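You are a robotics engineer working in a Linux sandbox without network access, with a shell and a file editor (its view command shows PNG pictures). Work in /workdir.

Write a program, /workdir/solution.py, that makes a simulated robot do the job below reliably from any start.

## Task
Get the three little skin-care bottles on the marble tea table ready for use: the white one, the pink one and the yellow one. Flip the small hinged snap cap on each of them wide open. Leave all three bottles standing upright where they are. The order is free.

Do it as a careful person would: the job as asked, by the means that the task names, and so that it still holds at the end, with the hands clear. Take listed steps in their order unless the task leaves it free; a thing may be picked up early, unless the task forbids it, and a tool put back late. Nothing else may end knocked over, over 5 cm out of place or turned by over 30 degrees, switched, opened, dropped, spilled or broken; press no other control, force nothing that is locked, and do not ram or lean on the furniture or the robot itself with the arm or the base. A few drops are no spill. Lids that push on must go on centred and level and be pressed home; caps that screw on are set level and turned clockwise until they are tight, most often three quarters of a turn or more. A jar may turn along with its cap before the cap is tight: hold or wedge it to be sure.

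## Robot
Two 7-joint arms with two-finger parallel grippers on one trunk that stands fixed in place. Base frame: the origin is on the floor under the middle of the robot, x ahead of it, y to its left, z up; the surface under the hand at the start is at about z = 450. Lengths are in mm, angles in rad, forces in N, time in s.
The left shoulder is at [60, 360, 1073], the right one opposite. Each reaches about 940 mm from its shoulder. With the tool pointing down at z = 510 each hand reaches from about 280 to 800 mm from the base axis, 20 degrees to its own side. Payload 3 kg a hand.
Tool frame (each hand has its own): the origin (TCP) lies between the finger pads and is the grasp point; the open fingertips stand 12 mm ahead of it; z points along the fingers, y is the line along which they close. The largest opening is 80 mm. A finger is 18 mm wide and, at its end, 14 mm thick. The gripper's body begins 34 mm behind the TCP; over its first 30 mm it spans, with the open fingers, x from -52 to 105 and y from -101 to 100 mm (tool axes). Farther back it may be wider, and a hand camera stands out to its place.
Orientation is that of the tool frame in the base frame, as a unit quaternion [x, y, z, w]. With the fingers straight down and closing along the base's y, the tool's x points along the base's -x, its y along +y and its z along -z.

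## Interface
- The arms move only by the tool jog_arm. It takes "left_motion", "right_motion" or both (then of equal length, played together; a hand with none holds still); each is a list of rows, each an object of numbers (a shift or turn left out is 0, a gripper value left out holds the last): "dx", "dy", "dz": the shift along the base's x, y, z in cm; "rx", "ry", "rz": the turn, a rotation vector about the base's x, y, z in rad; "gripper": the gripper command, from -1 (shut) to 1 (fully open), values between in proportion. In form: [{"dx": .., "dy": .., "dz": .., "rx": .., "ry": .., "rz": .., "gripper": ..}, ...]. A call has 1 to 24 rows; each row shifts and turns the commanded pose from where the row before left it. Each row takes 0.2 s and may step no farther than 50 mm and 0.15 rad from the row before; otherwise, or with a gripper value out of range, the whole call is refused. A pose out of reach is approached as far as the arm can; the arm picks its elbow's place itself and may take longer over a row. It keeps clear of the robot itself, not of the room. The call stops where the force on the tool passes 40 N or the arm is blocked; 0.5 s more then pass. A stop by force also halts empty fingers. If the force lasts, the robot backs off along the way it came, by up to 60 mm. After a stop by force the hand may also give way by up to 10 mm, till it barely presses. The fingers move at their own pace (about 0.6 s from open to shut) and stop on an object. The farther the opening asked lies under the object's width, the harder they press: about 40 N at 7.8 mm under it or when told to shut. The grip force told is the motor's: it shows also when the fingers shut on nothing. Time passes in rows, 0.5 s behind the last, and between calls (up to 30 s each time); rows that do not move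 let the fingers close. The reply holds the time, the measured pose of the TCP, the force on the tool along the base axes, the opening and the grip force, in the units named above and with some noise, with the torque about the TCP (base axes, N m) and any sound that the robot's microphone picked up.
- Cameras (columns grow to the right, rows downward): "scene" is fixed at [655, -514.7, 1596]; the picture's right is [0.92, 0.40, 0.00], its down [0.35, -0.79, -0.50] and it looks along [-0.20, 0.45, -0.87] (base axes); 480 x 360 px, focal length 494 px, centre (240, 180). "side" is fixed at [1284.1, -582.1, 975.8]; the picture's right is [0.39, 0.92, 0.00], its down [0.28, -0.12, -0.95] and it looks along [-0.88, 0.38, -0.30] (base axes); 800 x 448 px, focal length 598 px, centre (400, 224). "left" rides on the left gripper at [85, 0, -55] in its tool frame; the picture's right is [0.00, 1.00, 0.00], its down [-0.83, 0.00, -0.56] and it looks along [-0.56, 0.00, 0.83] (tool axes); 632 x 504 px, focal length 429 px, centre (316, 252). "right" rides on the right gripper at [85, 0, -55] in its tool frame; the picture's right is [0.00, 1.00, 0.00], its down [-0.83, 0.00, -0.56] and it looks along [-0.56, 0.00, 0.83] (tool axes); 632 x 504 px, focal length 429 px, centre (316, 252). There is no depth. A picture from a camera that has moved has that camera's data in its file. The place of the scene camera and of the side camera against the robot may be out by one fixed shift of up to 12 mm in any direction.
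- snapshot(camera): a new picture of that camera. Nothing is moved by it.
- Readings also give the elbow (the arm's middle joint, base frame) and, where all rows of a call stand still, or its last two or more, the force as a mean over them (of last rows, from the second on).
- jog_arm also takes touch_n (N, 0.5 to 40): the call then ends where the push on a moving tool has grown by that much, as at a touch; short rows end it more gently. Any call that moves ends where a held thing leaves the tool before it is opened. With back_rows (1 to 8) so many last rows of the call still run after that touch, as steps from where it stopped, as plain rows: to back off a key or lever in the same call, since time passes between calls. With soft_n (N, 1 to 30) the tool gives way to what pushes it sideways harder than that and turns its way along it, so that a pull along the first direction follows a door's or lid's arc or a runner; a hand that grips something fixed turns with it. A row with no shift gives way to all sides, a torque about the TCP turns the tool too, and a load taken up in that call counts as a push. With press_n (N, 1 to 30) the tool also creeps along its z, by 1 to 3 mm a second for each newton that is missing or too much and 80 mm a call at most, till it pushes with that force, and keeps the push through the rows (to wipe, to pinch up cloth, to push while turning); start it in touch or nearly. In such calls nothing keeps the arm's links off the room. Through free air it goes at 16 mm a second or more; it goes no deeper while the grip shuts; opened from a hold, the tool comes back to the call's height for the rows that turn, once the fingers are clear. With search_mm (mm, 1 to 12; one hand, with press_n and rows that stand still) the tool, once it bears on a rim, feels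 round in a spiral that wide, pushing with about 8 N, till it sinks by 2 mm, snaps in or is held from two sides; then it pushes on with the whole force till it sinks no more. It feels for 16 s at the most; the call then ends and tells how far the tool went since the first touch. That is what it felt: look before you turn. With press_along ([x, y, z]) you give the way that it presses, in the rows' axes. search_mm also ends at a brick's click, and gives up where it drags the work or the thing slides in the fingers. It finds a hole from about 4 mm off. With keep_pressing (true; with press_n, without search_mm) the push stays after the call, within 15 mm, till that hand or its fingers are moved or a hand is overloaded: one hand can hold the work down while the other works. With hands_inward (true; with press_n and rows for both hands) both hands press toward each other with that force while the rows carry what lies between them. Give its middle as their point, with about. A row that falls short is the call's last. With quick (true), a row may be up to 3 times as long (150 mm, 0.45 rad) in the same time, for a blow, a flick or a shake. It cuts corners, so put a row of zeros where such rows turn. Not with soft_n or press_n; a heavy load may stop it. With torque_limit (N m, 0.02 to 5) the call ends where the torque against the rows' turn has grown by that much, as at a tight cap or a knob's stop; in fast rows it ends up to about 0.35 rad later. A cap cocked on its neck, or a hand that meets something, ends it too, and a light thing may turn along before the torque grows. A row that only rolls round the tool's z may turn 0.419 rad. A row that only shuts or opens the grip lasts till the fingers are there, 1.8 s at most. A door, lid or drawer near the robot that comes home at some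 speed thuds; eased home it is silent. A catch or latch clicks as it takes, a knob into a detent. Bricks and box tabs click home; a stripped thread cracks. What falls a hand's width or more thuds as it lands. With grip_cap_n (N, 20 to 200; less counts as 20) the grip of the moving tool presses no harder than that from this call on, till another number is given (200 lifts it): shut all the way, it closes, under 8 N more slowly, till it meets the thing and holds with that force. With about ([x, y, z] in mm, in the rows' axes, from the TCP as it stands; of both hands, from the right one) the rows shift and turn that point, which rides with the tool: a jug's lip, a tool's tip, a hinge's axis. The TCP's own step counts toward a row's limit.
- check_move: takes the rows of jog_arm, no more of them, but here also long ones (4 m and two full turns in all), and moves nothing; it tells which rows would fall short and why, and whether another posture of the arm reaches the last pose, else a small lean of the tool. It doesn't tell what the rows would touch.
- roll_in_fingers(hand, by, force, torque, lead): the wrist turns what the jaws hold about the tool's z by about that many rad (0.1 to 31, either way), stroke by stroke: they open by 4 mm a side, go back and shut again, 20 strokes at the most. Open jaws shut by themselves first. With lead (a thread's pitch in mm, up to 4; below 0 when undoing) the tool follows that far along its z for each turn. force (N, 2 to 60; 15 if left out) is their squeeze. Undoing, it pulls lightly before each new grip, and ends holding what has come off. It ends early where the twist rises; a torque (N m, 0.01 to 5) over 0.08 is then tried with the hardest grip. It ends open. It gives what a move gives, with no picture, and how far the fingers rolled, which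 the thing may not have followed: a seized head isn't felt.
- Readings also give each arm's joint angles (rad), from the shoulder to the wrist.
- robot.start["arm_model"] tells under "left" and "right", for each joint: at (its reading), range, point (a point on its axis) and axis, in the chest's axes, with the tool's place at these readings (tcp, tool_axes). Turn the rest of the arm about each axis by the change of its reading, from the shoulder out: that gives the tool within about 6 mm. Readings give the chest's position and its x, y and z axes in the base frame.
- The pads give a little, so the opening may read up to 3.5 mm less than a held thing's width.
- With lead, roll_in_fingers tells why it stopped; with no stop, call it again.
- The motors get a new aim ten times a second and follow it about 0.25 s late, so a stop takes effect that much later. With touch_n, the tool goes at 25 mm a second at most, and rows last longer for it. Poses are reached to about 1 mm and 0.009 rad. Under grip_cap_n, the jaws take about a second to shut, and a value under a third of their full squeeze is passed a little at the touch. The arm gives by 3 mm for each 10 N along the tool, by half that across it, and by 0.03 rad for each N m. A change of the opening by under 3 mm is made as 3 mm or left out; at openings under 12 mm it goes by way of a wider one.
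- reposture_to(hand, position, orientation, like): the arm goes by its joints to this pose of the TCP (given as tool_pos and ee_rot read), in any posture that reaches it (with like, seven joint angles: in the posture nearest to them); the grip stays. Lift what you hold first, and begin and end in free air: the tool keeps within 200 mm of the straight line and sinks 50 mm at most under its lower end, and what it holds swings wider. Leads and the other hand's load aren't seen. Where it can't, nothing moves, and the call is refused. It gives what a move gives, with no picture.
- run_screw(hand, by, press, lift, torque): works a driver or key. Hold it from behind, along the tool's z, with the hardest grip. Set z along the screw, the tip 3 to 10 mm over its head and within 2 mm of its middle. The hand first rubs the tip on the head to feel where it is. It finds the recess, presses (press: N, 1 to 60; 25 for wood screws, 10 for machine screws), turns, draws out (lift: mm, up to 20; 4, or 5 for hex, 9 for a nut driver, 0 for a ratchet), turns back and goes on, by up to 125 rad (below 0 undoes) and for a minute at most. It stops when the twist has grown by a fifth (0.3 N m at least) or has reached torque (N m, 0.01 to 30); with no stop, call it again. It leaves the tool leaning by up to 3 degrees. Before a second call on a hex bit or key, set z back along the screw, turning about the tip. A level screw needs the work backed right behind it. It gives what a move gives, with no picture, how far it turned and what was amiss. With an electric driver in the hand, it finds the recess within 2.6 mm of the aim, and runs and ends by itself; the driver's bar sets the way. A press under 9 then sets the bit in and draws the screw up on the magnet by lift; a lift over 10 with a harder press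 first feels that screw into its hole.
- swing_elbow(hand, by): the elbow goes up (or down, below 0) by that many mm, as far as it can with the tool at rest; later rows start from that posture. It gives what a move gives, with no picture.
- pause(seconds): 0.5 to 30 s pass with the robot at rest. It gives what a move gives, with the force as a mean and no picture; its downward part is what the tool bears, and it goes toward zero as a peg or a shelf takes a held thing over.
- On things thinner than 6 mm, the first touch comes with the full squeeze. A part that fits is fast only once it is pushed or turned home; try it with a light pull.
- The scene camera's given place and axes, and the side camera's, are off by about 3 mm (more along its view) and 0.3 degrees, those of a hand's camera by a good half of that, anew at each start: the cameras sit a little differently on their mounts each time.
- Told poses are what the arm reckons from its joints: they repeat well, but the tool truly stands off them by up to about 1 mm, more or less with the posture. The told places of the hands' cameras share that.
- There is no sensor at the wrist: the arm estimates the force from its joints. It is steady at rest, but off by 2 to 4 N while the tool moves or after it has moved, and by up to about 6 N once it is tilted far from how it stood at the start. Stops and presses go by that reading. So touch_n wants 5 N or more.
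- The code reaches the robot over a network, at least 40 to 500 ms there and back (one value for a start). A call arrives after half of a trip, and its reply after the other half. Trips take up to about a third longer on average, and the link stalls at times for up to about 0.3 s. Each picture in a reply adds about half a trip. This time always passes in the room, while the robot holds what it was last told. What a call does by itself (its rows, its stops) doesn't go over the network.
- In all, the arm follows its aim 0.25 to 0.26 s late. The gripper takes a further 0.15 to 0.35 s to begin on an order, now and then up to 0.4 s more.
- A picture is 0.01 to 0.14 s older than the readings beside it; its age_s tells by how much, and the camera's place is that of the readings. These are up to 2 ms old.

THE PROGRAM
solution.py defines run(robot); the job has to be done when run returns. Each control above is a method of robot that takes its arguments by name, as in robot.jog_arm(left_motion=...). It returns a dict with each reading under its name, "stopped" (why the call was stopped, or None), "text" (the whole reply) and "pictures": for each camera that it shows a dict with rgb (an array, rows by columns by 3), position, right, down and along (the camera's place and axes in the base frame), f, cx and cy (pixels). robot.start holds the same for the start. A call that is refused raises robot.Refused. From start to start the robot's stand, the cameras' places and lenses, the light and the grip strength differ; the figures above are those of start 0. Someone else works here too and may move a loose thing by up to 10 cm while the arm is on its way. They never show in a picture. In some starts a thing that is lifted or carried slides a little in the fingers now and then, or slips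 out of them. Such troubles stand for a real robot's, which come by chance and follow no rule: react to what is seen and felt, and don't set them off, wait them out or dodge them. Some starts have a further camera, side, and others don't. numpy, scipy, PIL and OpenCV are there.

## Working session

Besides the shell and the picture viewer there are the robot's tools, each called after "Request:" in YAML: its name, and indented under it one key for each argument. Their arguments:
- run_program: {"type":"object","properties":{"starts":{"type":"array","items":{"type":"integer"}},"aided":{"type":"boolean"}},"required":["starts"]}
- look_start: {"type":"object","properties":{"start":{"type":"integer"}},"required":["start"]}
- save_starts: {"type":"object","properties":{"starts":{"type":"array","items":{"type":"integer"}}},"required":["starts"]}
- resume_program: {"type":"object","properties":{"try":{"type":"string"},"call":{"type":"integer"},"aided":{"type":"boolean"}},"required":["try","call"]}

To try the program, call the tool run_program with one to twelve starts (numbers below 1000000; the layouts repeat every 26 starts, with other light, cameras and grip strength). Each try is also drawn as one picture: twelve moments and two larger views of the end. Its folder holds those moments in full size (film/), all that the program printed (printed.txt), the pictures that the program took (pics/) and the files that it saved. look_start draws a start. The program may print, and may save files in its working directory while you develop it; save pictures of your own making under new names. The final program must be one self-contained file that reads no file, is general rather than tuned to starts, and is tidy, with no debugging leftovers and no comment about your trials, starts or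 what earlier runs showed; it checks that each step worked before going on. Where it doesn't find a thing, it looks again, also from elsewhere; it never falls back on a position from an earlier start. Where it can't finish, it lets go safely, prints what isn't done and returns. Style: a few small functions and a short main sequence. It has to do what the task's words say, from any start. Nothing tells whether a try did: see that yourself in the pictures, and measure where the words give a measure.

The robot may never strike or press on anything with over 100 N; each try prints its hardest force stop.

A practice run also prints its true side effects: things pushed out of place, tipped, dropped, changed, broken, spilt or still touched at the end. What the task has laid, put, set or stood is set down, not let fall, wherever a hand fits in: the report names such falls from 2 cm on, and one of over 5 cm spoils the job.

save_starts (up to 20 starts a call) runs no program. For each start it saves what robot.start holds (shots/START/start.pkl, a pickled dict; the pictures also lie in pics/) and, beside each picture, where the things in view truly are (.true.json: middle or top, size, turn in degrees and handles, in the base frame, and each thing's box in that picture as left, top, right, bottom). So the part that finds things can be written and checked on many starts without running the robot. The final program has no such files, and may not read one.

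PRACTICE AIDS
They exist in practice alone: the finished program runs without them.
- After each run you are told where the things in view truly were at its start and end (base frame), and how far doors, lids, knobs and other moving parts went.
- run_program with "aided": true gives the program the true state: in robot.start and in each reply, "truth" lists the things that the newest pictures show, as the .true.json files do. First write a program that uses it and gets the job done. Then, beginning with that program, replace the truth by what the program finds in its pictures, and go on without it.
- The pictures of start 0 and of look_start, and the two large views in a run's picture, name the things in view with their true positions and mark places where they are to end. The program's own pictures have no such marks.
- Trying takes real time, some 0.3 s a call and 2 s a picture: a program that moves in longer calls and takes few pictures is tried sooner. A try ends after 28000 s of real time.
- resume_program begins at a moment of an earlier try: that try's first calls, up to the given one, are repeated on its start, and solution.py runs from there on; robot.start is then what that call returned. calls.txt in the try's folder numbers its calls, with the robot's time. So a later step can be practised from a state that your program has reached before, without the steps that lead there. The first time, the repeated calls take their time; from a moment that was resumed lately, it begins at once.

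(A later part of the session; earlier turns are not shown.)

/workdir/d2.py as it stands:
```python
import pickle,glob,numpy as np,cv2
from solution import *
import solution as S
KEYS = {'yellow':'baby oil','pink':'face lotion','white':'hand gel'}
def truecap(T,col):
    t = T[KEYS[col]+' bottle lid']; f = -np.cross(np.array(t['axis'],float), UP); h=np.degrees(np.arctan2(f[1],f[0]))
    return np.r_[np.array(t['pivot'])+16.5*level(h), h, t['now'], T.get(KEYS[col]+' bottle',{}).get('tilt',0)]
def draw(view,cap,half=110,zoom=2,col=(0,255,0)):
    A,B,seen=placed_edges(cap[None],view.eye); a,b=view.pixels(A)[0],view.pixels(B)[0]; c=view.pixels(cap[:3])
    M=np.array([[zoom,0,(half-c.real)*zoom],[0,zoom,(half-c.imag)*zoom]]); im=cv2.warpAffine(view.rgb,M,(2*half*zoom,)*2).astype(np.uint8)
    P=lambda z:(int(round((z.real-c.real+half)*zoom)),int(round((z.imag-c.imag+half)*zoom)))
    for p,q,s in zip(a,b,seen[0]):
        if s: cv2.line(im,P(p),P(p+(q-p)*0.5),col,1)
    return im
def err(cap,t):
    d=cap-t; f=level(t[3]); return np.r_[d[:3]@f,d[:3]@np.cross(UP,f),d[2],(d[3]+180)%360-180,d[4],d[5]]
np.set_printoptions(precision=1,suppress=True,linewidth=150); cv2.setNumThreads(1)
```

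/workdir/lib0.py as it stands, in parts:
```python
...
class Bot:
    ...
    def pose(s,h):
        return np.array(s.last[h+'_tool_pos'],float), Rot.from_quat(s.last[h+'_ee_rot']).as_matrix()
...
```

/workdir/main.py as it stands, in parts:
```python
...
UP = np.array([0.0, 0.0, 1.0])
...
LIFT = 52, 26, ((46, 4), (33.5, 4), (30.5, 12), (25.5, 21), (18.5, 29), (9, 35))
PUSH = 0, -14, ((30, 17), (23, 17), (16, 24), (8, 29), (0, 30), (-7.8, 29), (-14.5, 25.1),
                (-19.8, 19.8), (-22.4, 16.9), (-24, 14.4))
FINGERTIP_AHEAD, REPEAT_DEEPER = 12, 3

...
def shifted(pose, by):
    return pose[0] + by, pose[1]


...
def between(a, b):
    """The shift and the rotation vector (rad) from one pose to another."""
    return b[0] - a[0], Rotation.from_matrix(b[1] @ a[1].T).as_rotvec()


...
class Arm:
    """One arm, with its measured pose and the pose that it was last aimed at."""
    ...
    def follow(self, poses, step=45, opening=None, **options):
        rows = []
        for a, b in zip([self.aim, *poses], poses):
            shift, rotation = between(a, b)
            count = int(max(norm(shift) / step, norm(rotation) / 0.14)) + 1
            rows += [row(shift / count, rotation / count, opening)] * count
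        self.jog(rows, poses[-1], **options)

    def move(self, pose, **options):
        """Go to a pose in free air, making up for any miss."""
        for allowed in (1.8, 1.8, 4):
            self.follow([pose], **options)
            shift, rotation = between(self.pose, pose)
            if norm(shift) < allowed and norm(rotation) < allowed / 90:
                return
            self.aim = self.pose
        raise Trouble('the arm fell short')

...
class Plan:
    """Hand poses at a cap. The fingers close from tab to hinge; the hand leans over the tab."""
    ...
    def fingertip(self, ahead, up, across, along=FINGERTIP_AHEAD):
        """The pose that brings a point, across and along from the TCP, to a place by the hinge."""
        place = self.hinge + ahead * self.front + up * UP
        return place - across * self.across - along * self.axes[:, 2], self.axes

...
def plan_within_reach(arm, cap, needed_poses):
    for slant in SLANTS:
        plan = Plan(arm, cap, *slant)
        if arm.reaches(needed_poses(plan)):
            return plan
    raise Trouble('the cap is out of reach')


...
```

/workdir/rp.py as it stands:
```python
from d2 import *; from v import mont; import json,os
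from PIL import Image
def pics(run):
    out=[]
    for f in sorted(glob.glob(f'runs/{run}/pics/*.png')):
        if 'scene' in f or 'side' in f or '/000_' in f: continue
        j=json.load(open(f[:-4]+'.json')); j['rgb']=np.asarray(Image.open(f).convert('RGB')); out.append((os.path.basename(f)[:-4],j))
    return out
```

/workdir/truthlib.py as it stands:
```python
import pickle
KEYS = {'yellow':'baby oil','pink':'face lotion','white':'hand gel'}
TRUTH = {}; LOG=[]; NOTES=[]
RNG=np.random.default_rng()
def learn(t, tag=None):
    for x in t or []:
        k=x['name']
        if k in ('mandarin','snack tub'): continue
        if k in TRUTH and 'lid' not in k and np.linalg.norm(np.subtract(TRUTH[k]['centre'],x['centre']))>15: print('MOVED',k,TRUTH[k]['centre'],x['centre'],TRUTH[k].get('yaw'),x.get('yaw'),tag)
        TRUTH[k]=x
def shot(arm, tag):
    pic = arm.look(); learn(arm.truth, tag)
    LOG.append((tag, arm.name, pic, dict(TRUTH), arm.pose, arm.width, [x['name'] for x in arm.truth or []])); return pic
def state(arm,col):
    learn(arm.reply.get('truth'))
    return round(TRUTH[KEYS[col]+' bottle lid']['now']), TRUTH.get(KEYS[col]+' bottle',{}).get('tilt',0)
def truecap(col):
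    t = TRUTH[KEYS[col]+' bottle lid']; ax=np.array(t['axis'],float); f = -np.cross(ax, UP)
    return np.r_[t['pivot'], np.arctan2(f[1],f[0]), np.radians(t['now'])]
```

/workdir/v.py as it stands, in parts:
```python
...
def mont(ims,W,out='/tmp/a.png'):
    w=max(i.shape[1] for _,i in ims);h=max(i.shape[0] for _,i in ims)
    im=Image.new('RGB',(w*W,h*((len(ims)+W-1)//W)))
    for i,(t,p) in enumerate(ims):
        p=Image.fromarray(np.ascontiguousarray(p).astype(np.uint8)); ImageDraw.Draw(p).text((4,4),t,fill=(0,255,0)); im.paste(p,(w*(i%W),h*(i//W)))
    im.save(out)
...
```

View /tmp/a.png

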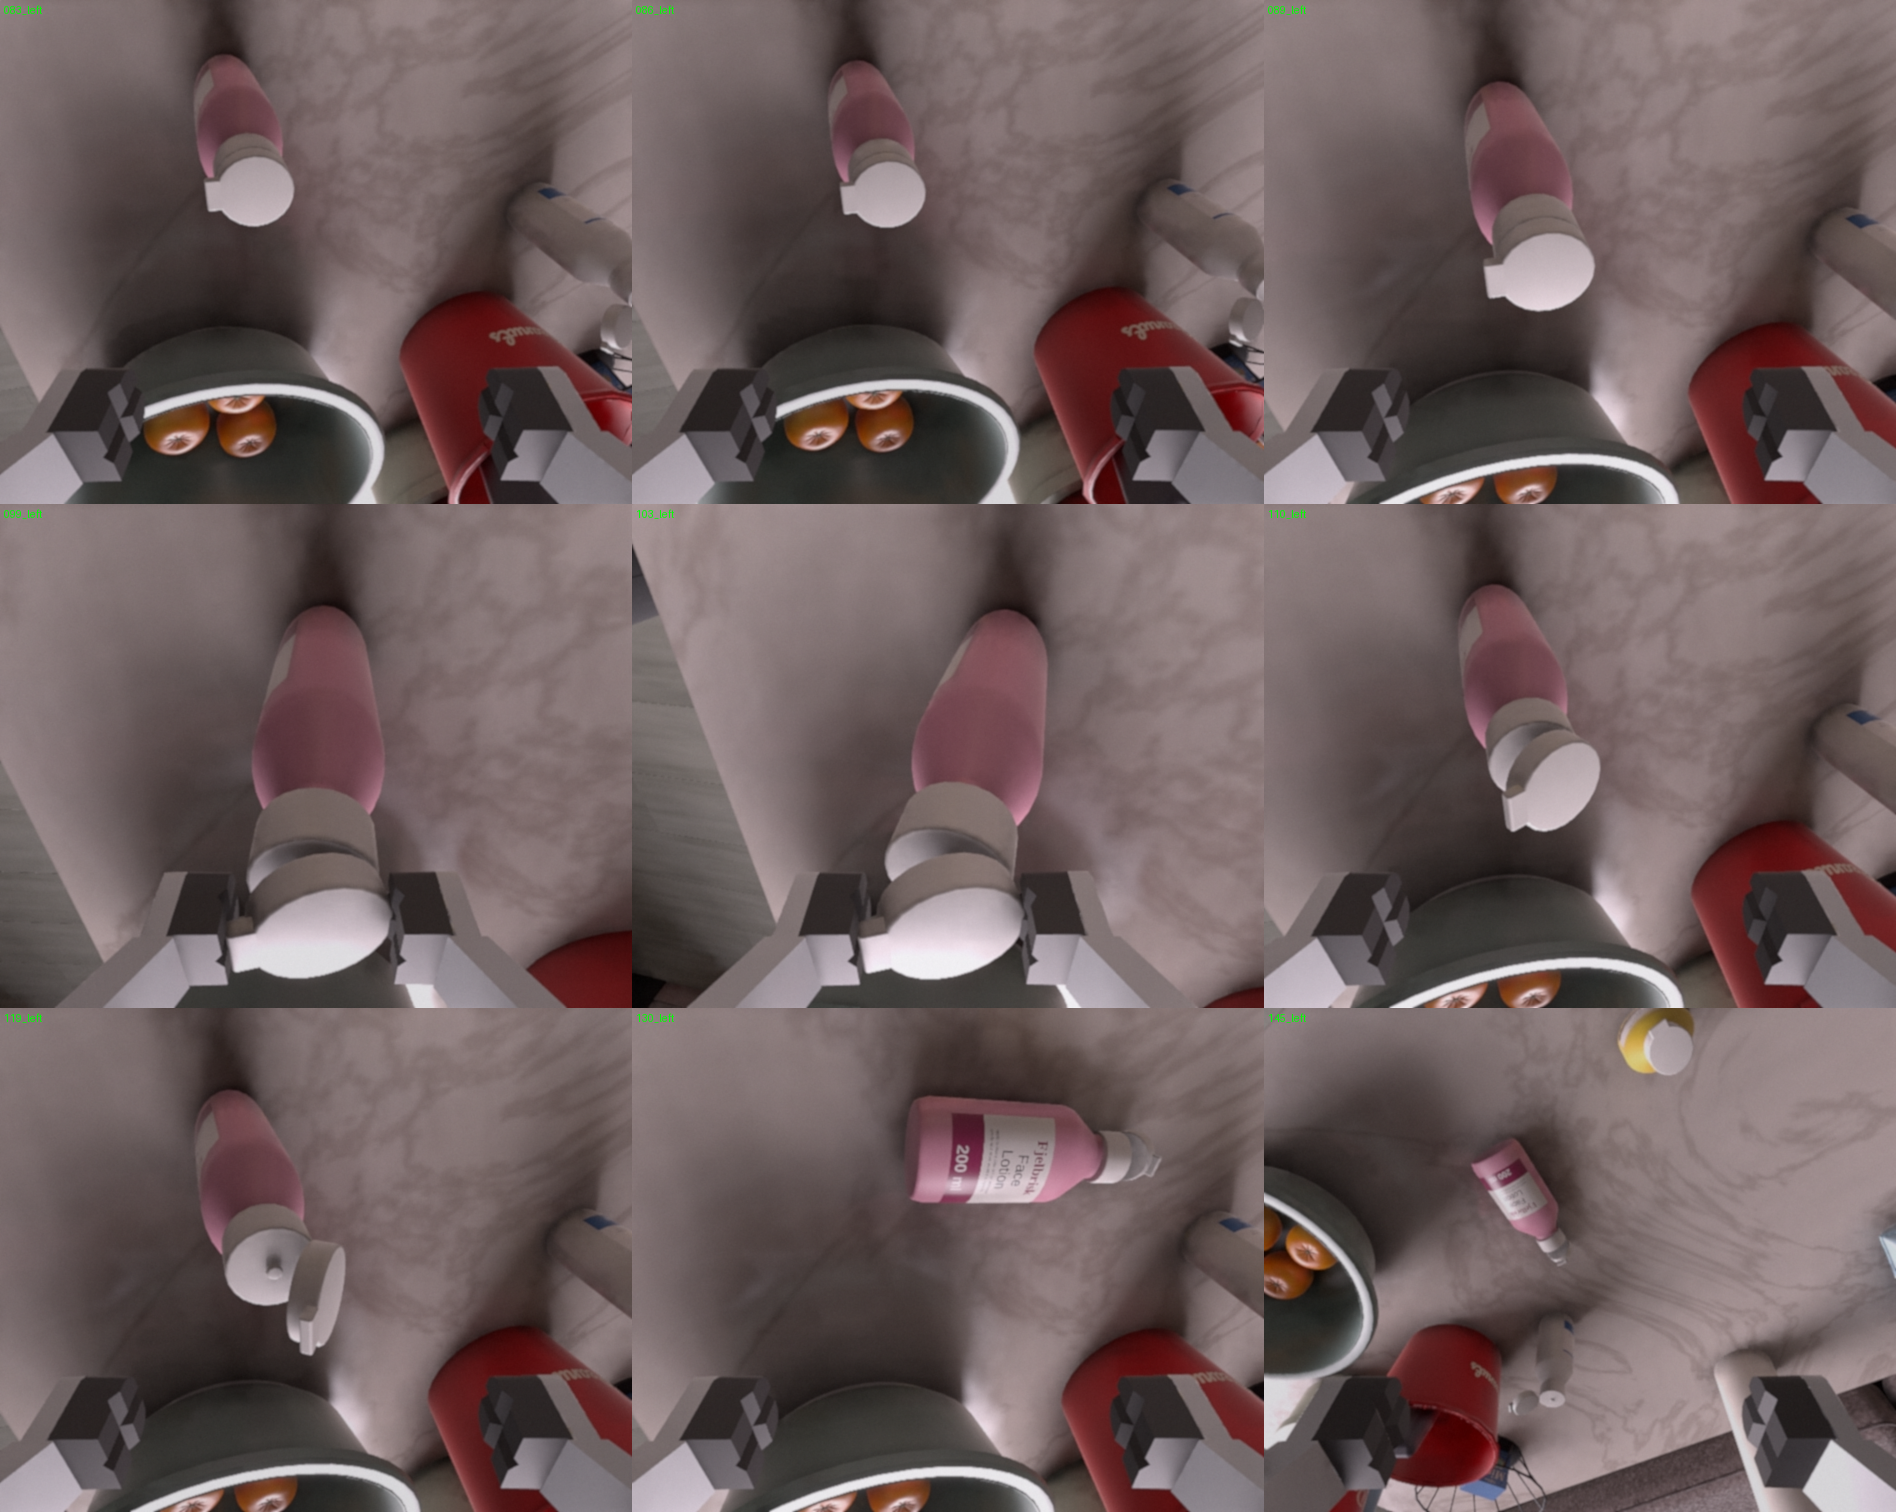

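```bash
cd /workdir && cat > dev4.py <<'E'

# ---- dev: step through the push
def show(robot,arm,tag):
    r=robot.snapshot(camera=arm.name)
    T={t['name']:t for t in r['truth']} if isinstance(r['truth'],list) else r['truth']
    lid=T.get('face lotion bottle lid',{}); b=T.get('face lotion bottle',{})
    p=np.array(r['left_tool_pos']); A=Rotation.from_quat(r['left_ee_rot']).as_matrix()
    e=[p+12*A[:,2]+s*14*A[:,1] for s in (1,-1)]; e=max(e,key=lambda q:q[0])
    print(tag,'edge',np.round([446.5-e[0],e[2]-588,e[1]+30],1),'w',r['left_grip_width'],'lid',lid.get('now'),lid.get('pivot'),'tilt',b.get('tilt'))
def run(robot):
    robot.start=dict(robot.start); robot.start.setdefault('chest position',[0,0,1073])
    robot.start.setdefault('arm_model',{'left':{'point':[[60,360,0]]}})
    arm=Arm(robot,'left')
    show(robot,arm,'start')
    plan=Plan(arm,np.array([428.3,-26.9,590.5,179.9,57.2,0]),15,0)
    P=[plan.fingertip(*p,PUSH[1]) for p in PUSH[2]]
    arm.aim=P[0]
    for a,b in zip(P[:5],P[1:5]):
        for s in (1/3,2/3,1):
            arm.follow([(a[0]+s*(b[0]-a[0]),a[1])],step=4); show(robot,arm,'')
E
cat main.py dev4.py > solution.py; grep -n "truth" aided6.py truthlib.py | head -5
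```

```text
aided6.py:40:    learn(robot.start['truth'])
truthlib.py:12:    pic = arm.look(); learn(arm.truth, tag)
truthlib.py:13:    LOG.append((tag, arm.name, pic, dict(TRUTH), arm.pose, arm.width, [x['name'] for x in arm.truth or []])); return pic
truthlib.py:15:    learn(arm.reply.get('truth'))
```

Request:
resume_program:
  try: "024_start127"
  call: 101
  aided: true

```text
start 127: the program crashed; ended at 160 s after 1 calls; force stops 0; side effects: none; picture: runs/025_start127/film.png
truly, at the start (base frame, mm): hand gel bottle lid middle [715.0, -139.0, 593.0], turned to -0.0 degrees (shut 0.0, open 150.0); face lotion bottle lid middle [429.0, -30.0, 593.0], turned to -0.0 degrees (shut 0.0, open 150.0); baby oil bottle lid middle [449.0, 170.0, 583.0], turned to -0.0 degrees (shut 0.0, open 150.0); remote control middle [641.0, -293.0, 565.0], turned 145.0 degrees; snack tub middle [680.0, -320.0, 530.0], turned 145.0 degrees; hand gel bottle middle [715.0, -140.0, 519.0], turned 145.0 degrees; baby oil bottle middle [450.0, 170.0, 514.0], turned -90.0 degrees; snack tub middle [665.0, -535.0, 618.0], turned 145.0 degrees; face lotion bottle middle [430.0, -30.0, 519.0], turned -90.0 degrees; fruit bowl middle [395.0, -330.0, 509.0], turned 145.0 degrees; food tub lid middle [665.0, -535.0, 542.0], turned 145.0 degrees
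truly, at the end (base frame, mm): hand gel bottle lid middle [696.0, -168.0, 593.0], turned to 149.2 degrees (shut 0.0, open 150.0); face lotion bottle lid middle [441.0, -30.0, 606.0], turned to 57.0 degrees (shut 0.0, open 150.0); baby oil bottle lid middle [449.0, 170.0, 583.0], turned to -0.0 degrees (shut 0.0, open 150.0); face lotion bottle middle [430.0, -30.0, 519.0], turned -90.0 degrees; baby oil bottle middle [450.0, 170.0, 514.0], turned -90.0 degrees; mandarin middle [415.0, -290.0, 477.0], turned -80.0 degrees; fruit bowl middle [395.0, -330.0, 509.0], turned 145.0 degrees; mandarin middle [353.0, -335.0, 477.0], turned -180.0 degrees; hand gel bottle middle [715.0, -140.0, 519.0], turned 145.0 degrees; snack tub middle [665.0, -535.0, 618.0], turned 145.0 degrees; remote control middle [641.0, -293.0, 565.0], turned 145.0 degrees; mandarin middle [421.0, -366.0, 477.0], turned -130.0 degrees; water flask cap middle [790.0, -650.0, 730.0], turned 145.0 degrees; food tub lid middle [665.0, -535.0, 542.0], turned 145.0 degrees; snack tub middle [680.0, -320.0, 530.0], turned 145.0 degrees
truly, parts that move: hand gel bottle lid turns from 0 (shut) to 150 (open) degrees: -0 at the start, -0 to 149.2 on the way, 149.2 at the end; face lotion bottle lid turns from 0 (shut) to 150 (open) degrees: -0 at the start, -0 to 57 on the way, 57 at the end; baby oil bottle lid turns from 0 (shut) to 150 (open) degrees: -0 at the start, -0 to -0 on the way, -0 at the end
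Traceback (most recent call last):
  File "solution.py", line 591, in run
    show(robot,arm,'start')
    ~~~~^^^^^^^^^^^^^^^^^^^
  File "solution.py", line 584, in show
    p=np.array(r['left_tool_pos']); A=Rotation.from_quat(r['left_ee_rot']).as_matrix()
               ~^^^^^^^^^^^^^^^^^
KeyError: 'left_tool_pos'
```

```bash
cd /workdir && sed -i "s/p=np.array(r\['left_tool_pos'\]); A=.*/p,A=arm.pose/; s/r\['left_grip_width'\]/arm.width/" dev4.py && cat main.py dev4.py > solution.py; sed -n 1,12p truthlib.py
```

```text
import pickle
KEYS = {'yellow':'baby oil','pink':'face lotion','white':'hand gel'}
TRUTH = {}; LOG=[]; NOTES=[]
RNG=np.random.default_rng()
def learn(t, tag=None):
    for x in t or []:
        k=x['name']
        if k in ('mandarin','snack tub'): continue
        if k in TRUTH and 'lid' not in k and np.linalg.norm(np.subtract(TRUTH[k]['centre'],x['centre']))>15: print('MOVED',k,TRUTH[k]['centre'],x['centre'],TRUTH[k].get('yaw'),x.get('yaw'),tag)
        TRUTH[k]=x
def shot(arm, tag):
    pic = arm.look(); learn(arm.truth, tag)
```

Request:
resume_program:
  try: "024_start127"
  call: 101
  aided: true

```text
start 127: the program ran to its end; ended at 172 s after 25 calls; force stops 0; side effects: flip lid is still touched; picture: runs/026_start127/film.png
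truly, at the start (base frame, mm): hand gel bottle lid middle [715.0, -139.0, 593.0], turned to -0.0 degrees (shut 0.0, open 150.0); face lotion bottle lid middle [429.0, -30.0, 593.0], turned to -0.0 degrees (shut 0.0, open 150.0); baby oil bottle lid middle [449.0, 170.0, 583.0], turned to -0.0 degrees (shut 0.0, open 150.0); remote control middle [641.0, -293.0, 565.0], turned 145.0 degrees; snack tub middle [680.0, -320.0, 530.0], turned 145.0 degrees; hand gel bottle middle [715.0, -140.0, 519.0], turned 145.0 degrees; baby oil bottle middle [450.0, 170.0, 514.0], turned -90.0 degrees; snack tub middle [665.0, -535.0, 618.0], turned 145.0 degrees; face lotion bottle middle [430.0, -30.0, 519.0], turned -90.0 degrees; fruit bowl middle [395.0, -330.0, 509.0], turned 145.0 degrees; food tub lid middle [665.0, -535.0, 542.0], turned 145.0 degrees
truly, at the end (base frame, mm): hand gel bottle lid middle [696.0, -168.0, 593.0], turned to 149.2 degrees (shut 0.0, open 150.0); face lotion bottle lid middle [448.0, -30.0, 607.0], turned to 74.5 degrees (shut 0.0, open 150.0); baby oil bottle lid middle [449.0, 170.0, 583.0], turned to -0.0 degrees (shut 0.0, open 150.0); face lotion bottle middle [431.0, -30.0, 519.0], turned -90.0 degrees; baby oil bottle middle [450.0, 170.0, 514.0], turned -90.0 degrees; mandarin middle [415.0, -290.0, 477.0], turned -80.0 degrees; fruit bowl middle [395.0, -330.0, 509.0], turned 145.0 degrees; hand gel bottle middle [715.0, -140.0, 519.0], turned 145.0 degrees; remote control middle [641.0, -293.0, 565.0], turned 145.0 degrees; mandarin middle [353.0, -335.0, 477.0], turned -180.0 degrees; snack tub middle [665.0, -535.0, 618.0], turned 145.0 degrees; mandarin middle [421.0, -366.0, 477.0], turned -130.0 degrees; water flask cap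 middle [790.0, -650.0, 730.0], turned 145.0 degrees; food tub lid middle [665.0, -535.0, 542.0], turned 145.0 degrees; snack tub middle [680.0, -320.0, 530.0], turned 145.0 degrees
truly, parts that move: hand gel bottle lid turns from 0 (shut) to 150 (open) degrees: -0 at the start, -0 to 149.2 on the way, 149.2 at the end; face lotion bottle lid turns from 0 (shut) to 150 (open) degrees: -0 at the start, -0 to 74.5 on the way, 74.5 at the end; baby oil bottle lid turns from 0 (shut) to 150 (open) degrees: -0 at the start, -0 to -0 on the way, -0 at the end
start edge [31.  21.1  3.8] w 0.0 lid 57.0 [447.0, -30.0, 589.0] tilt 0
 edge [28.7 21.1  3.4] w 0.0 lid 57.0 [447.0, -30.0, 589.0] tilt 0
 edge [26.5 21.1  4. ] w 0.0 lid 57.0 [447.0, -30.0, 589.0] tilt 0
 edge [24.2 21.2  3.3] w 0.0 lid 57.0 [447.0, -30.0, 589.0] tilt 0
 edge [21.6 23.3  3.6] w 0.0 lid 57.0 [447.0, -30.0, 589.0] tilt 0
 edge [20.  25.6  4. ] w 0.0 lid 57.0 [447.0, -30.0, 589.0] tilt 0
 edge [17.4 27.9  3.2] w 0.0 lid 57.0 [447.0, -30.0, 589.0] tilt 0
 edge [14.6 30.   3.5] w 0.0 lid 61.0 [447.0, -30.0, 589.0] tilt 0
 edge [11.9 31.2  3.5] w 0.0 lid 65.8 [447.0, -30.0, 589.0] tilt 0
 edge [ 9.2 33.1  3.8] w 0.0 lid 67.0 [447.0, -30.0, 589.0] tilt 0
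 edge [ 6.5 33.2  3.7] w 0.0 lid 68.6 [447.0, -30.0, 589.0] tilt 0
 edge [ 4.  33.6  3.9] w 0.0 lid 72.1 [447.0, -30.0, 589.0] tilt 0
 edge [ 1.1 34.2  3.5] w 0.0 lid 74.5 [448.0, -30.0, 589.0] tilt 1
```

```bash
cd /workdir && python - <<'E'
s=open('dev4.py').read()
s=s[:s.index("    for a,b in zip(P[:5]")]+'''    arm.follow(P[1:4],step=4); show(robot,arm,'')
    for p in P[4:7]: arm.follow([p],step=4); show(robot,arm,'')
'''
open('dev5.py','w').write(s)
E
cat main.py dev5.py > solution.py
```

```text
(no output)
```

Request:
resume_program:
  try: "024_start127"
  call: 101
  aided: true

```text
start 127: the program ran to its end; ended at 166 s after 9 calls; force stops 0; side effects: flip lid is still touched; picture: runs/027_start127/film.png
truly, at the start (base frame, mm): hand gel bottle lid middle [715.0, -139.0, 593.0], turned to -0.0 degrees (shut 0.0, open 150.0); face lotion bottle lid middle [429.0, -30.0, 593.0], turned to -0.0 degrees (shut 0.0, open 150.0); baby oil bottle lid middle [449.0, 170.0, 583.0], turned to -0.0 degrees (shut 0.0, open 150.0); remote control middle [641.0, -293.0, 565.0], turned 145.0 degrees; snack tub middle [680.0, -320.0, 530.0], turned 145.0 degrees; hand gel bottle middle [715.0, -140.0, 519.0], turned 145.0 degrees; baby oil bottle middle [450.0, 170.0, 514.0], turned -90.0 degrees; snack tub middle [665.0, -535.0, 618.0], turned 145.0 degrees; face lotion bottle middle [430.0, -30.0, 519.0], turned -90.0 degrees; fruit bowl middle [395.0, -330.0, 509.0], turned 145.0 degrees; food tub lid middle [665.0, -535.0, 542.0], turned 145.0 degrees
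truly, at the end (base frame, mm): hand gel bottle lid middle [696.0, -168.0, 593.0], turned to 149.2 degrees (shut 0.0, open 150.0); face lotion bottle lid middle [468.0, -31.0, 604.0], turned to 46.2 degrees (shut 0.0, open 150.0); baby oil bottle lid middle [449.0, 170.0, 583.0], turned to -0.0 degrees (shut 0.0, open 150.0); face lotion bottle middle [444.0, -30.0, 521.0], turned -90.0 degrees; baby oil bottle middle [450.0, 170.0, 514.0], turned -90.0 degrees; mandarin middle [415.0, -290.0, 477.0], turned -80.0 degrees; hand gel bottle middle [715.0, -140.0, 519.0], turned 145.0 degrees; fruit bowl middle [395.0, -330.0, 509.0], turned 145.0 degrees; remote control middle [641.0, -293.0, 565.0], turned 145.0 degrees; mandarin middle [353.0, -335.0, 477.0], turned -180.0 degrees; snack tub middle [665.0, -535.0, 618.0], turned 145.0 degrees; mandarin middle [421.0, -366.0, 477.0], turned -130.0 degrees; snack tub middle [680.0, -320.0, 530.0], turned 145.0 degrees; water flask cap middle [790.0, -650.0, 730.0], turned 145.0 degrees; food tub lid middle [665.0, -535.0, 542.0], turned 145.0 degrees
truly, parts that move: hand gel bottle lid turns from 0 (shut) to 150 (open) degrees: -0 at the start, -0 to 149.2 on the way, 149.2 at the end; face lotion bottle lid turns from 0 (shut) to 150 (open) degrees: -0 at the start, -0 to 75.3 on the way, 46.2 at the end; baby oil bottle lid turns from 0 (shut) to 150 (open) degrees: -0 at the start, -0 to -0 on the way, -0 at the end
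start edge [31.  21.1  3.8] w 0.0 lid 57.0 [447.0, -30.0, 589.0] tilt 0
 edge [ 9.2 32.8  3.8] w 0.0 lid 67.1 [447.0, -30.0, 589.0] tilt 0
 edge [ 1.1 34.1  3.6] w 0.0 lid 75.3 [448.0, -31.0, 589.0] tilt 0
 edge [-6.8 33.4  3.2] w 0.0 lid 68.7 [457.0, -31.0, 588.0] tilt 4
 edge [-13.3  28.7   3.5] w 0.0 lid 46.0 [473.0, -31.0, 586.0] tilt 11
```

```bash
cd /workdir && cat > t20.py <<'E'
from rp import *
import sys
ims=[]
for run,sl in (('026_start127',slice(5,13)),('027_start127',slice(1,5))):
    F=[f for f in sorted(glob.glob(f'runs/{run}/pics/*left.png'))]
    F=F[-8:] if run<'027' else F[-4:]
    ims+=[(f[5:],cv2.resize(np.asarray(Image.open(f).convert('RGB'))[230:504,200:560],None,fx=1.5,fy=1.5)) for f in F]
mont(ims,4)
E
python t20.py
```

```text
(no output)
```

View /tmp/a.png

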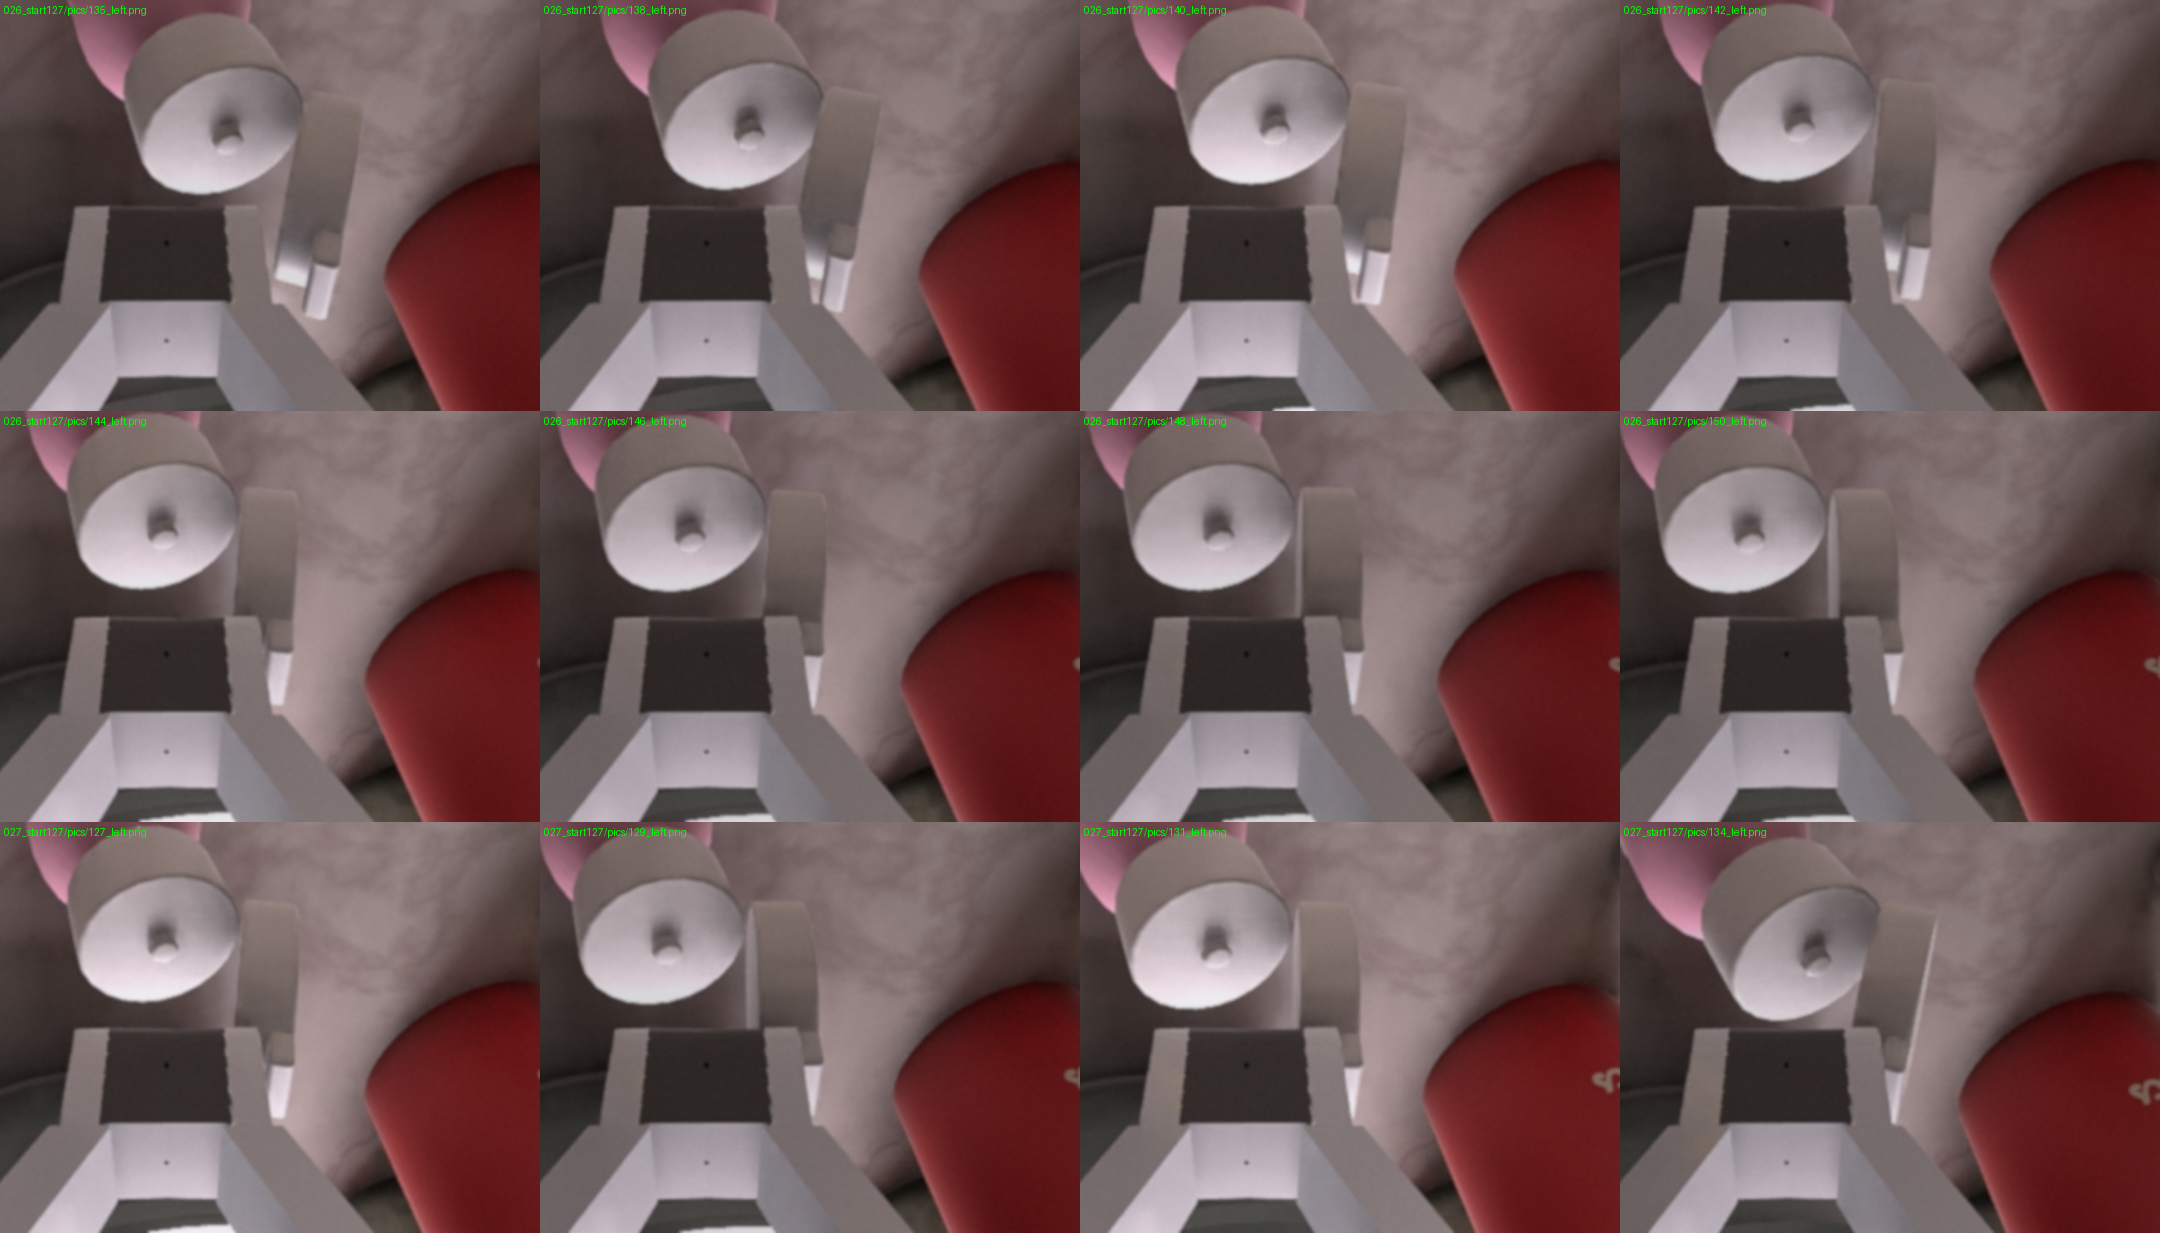

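```bash
cd /workdir && python - <<'E'
s=open('main.py').read()
def rep(a,b):
    global s
    assert s.count(a)==1,a
    s=s.replace(a,b)
rep('''PUSH = 0, -14, ((30, 17), (23, 17), (16, 24), (8, 29), (0, 30), (-7.8, 29), (-14.5, 25.1),
                (-19.8, 19.8), (-22.4, 16.9), (-24, 14.4))
''','''PUSH = 0, -14, ((30, 11), (21, 11), (6.5, 24), (0, 25), (-6.6, 24.6), (-13.3, 22.9),
                (-19.4, 19.4), (-22.4, 16.9), (-24, 14.4))
''')
rep('''        """Go to a pose in free air, making up for any miss."""
        for allowed in (1.8, 1.8, 4):
            self.follow([pose], **options)
            shift, rotation = between(self.pose, pose)
            if norm(shift) < allowed and norm(rotation) < allowed / 90:
                return
            self.aim = self.pose
''','''        """Go to a pose in free air; the motion that follows makes up for any miss."""
        for allowed in (1.8, 1.8, 4):
            self.follow([pose], **options)
            self.aim = self.pose
            shift, rotation = between(self.pose, pose)
            if norm(shift) < allowed and norm(rotation) < allowed / 90:
                return
''')
open('main.py','w').write(s)
E
cat > dev6.py <<'E'

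# ---- dev: push at a small radius, and tell the tilt
KEYS=('baby oil','face lotion','hand gel')
def state(arm,cap):
    T={t['name']:t for t in arm.robot.snapshot(camera=arm.name)['truth']}
    k=min([k for k in KEYS if k+' bottle lid' in T],key=lambda k:norm(np.subtract(T[k+' bottle lid']['pivot'],cap[:3])))
    return np.array(T[k+' bottle lid']['pivot']),T[k+' bottle lid']['now'],T.get(k+' bottle',{}).get('tilt')
_st=stroke
def stroke(arm,cap,opening,edge,path):
    if opening: return _st(arm,cap,opening,edge,path)
    R=17; path=((30,10),(18,10),(4.4,16.4),(0,R),(-4.4,16.4),(-10,17.3))+path[-3:]
    def poses(plan):
        on=[plan.fingertip(*p,edge) for p in path]; return [shifted(on[0],50*UP),*on]
    plan=plan_within_reach(arm,cap,poses); above,first,*rest=poses(plan)
    p0=state(arm,cap)[0]; out=[]; off=[]
    arm.move(above,opening=0); off.append(arm.pose[0]-above[0])
    arm.move(first,step=12,touch_n=12); off.append(arm.pose[0]-first[0])
    for a,b in ((0,2),(2,4)):
        arm.follow(rest[a:b],step=4); p,l,t=state(arm,cap); out.append((int(norm(p-p0)),l,t)); off.append(arm.pose[0]-arm.aim[0])
    arm.follow(rest[4:],step=4); p,l,t=state(arm,cap); out.append((int(norm(p-p0)),l,t)); off.append(arm.pose[0]-arm.aim[0])
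    print('   ',out,'est',np.round([(plan.hinge-p0)@plan.front,(plan.hinge-p0)[2]],1),'off',[(round(o@plan.front,1).item(),round(o[2],1).item()) for o in off])
    arm.follow([shifted(rest[-1],7*plan.front+up*UP) for up in (10,45)],step=10)
E
cat main.py dev6.py > solution.py; python -c "import solution"
```

```text
(no output)
```

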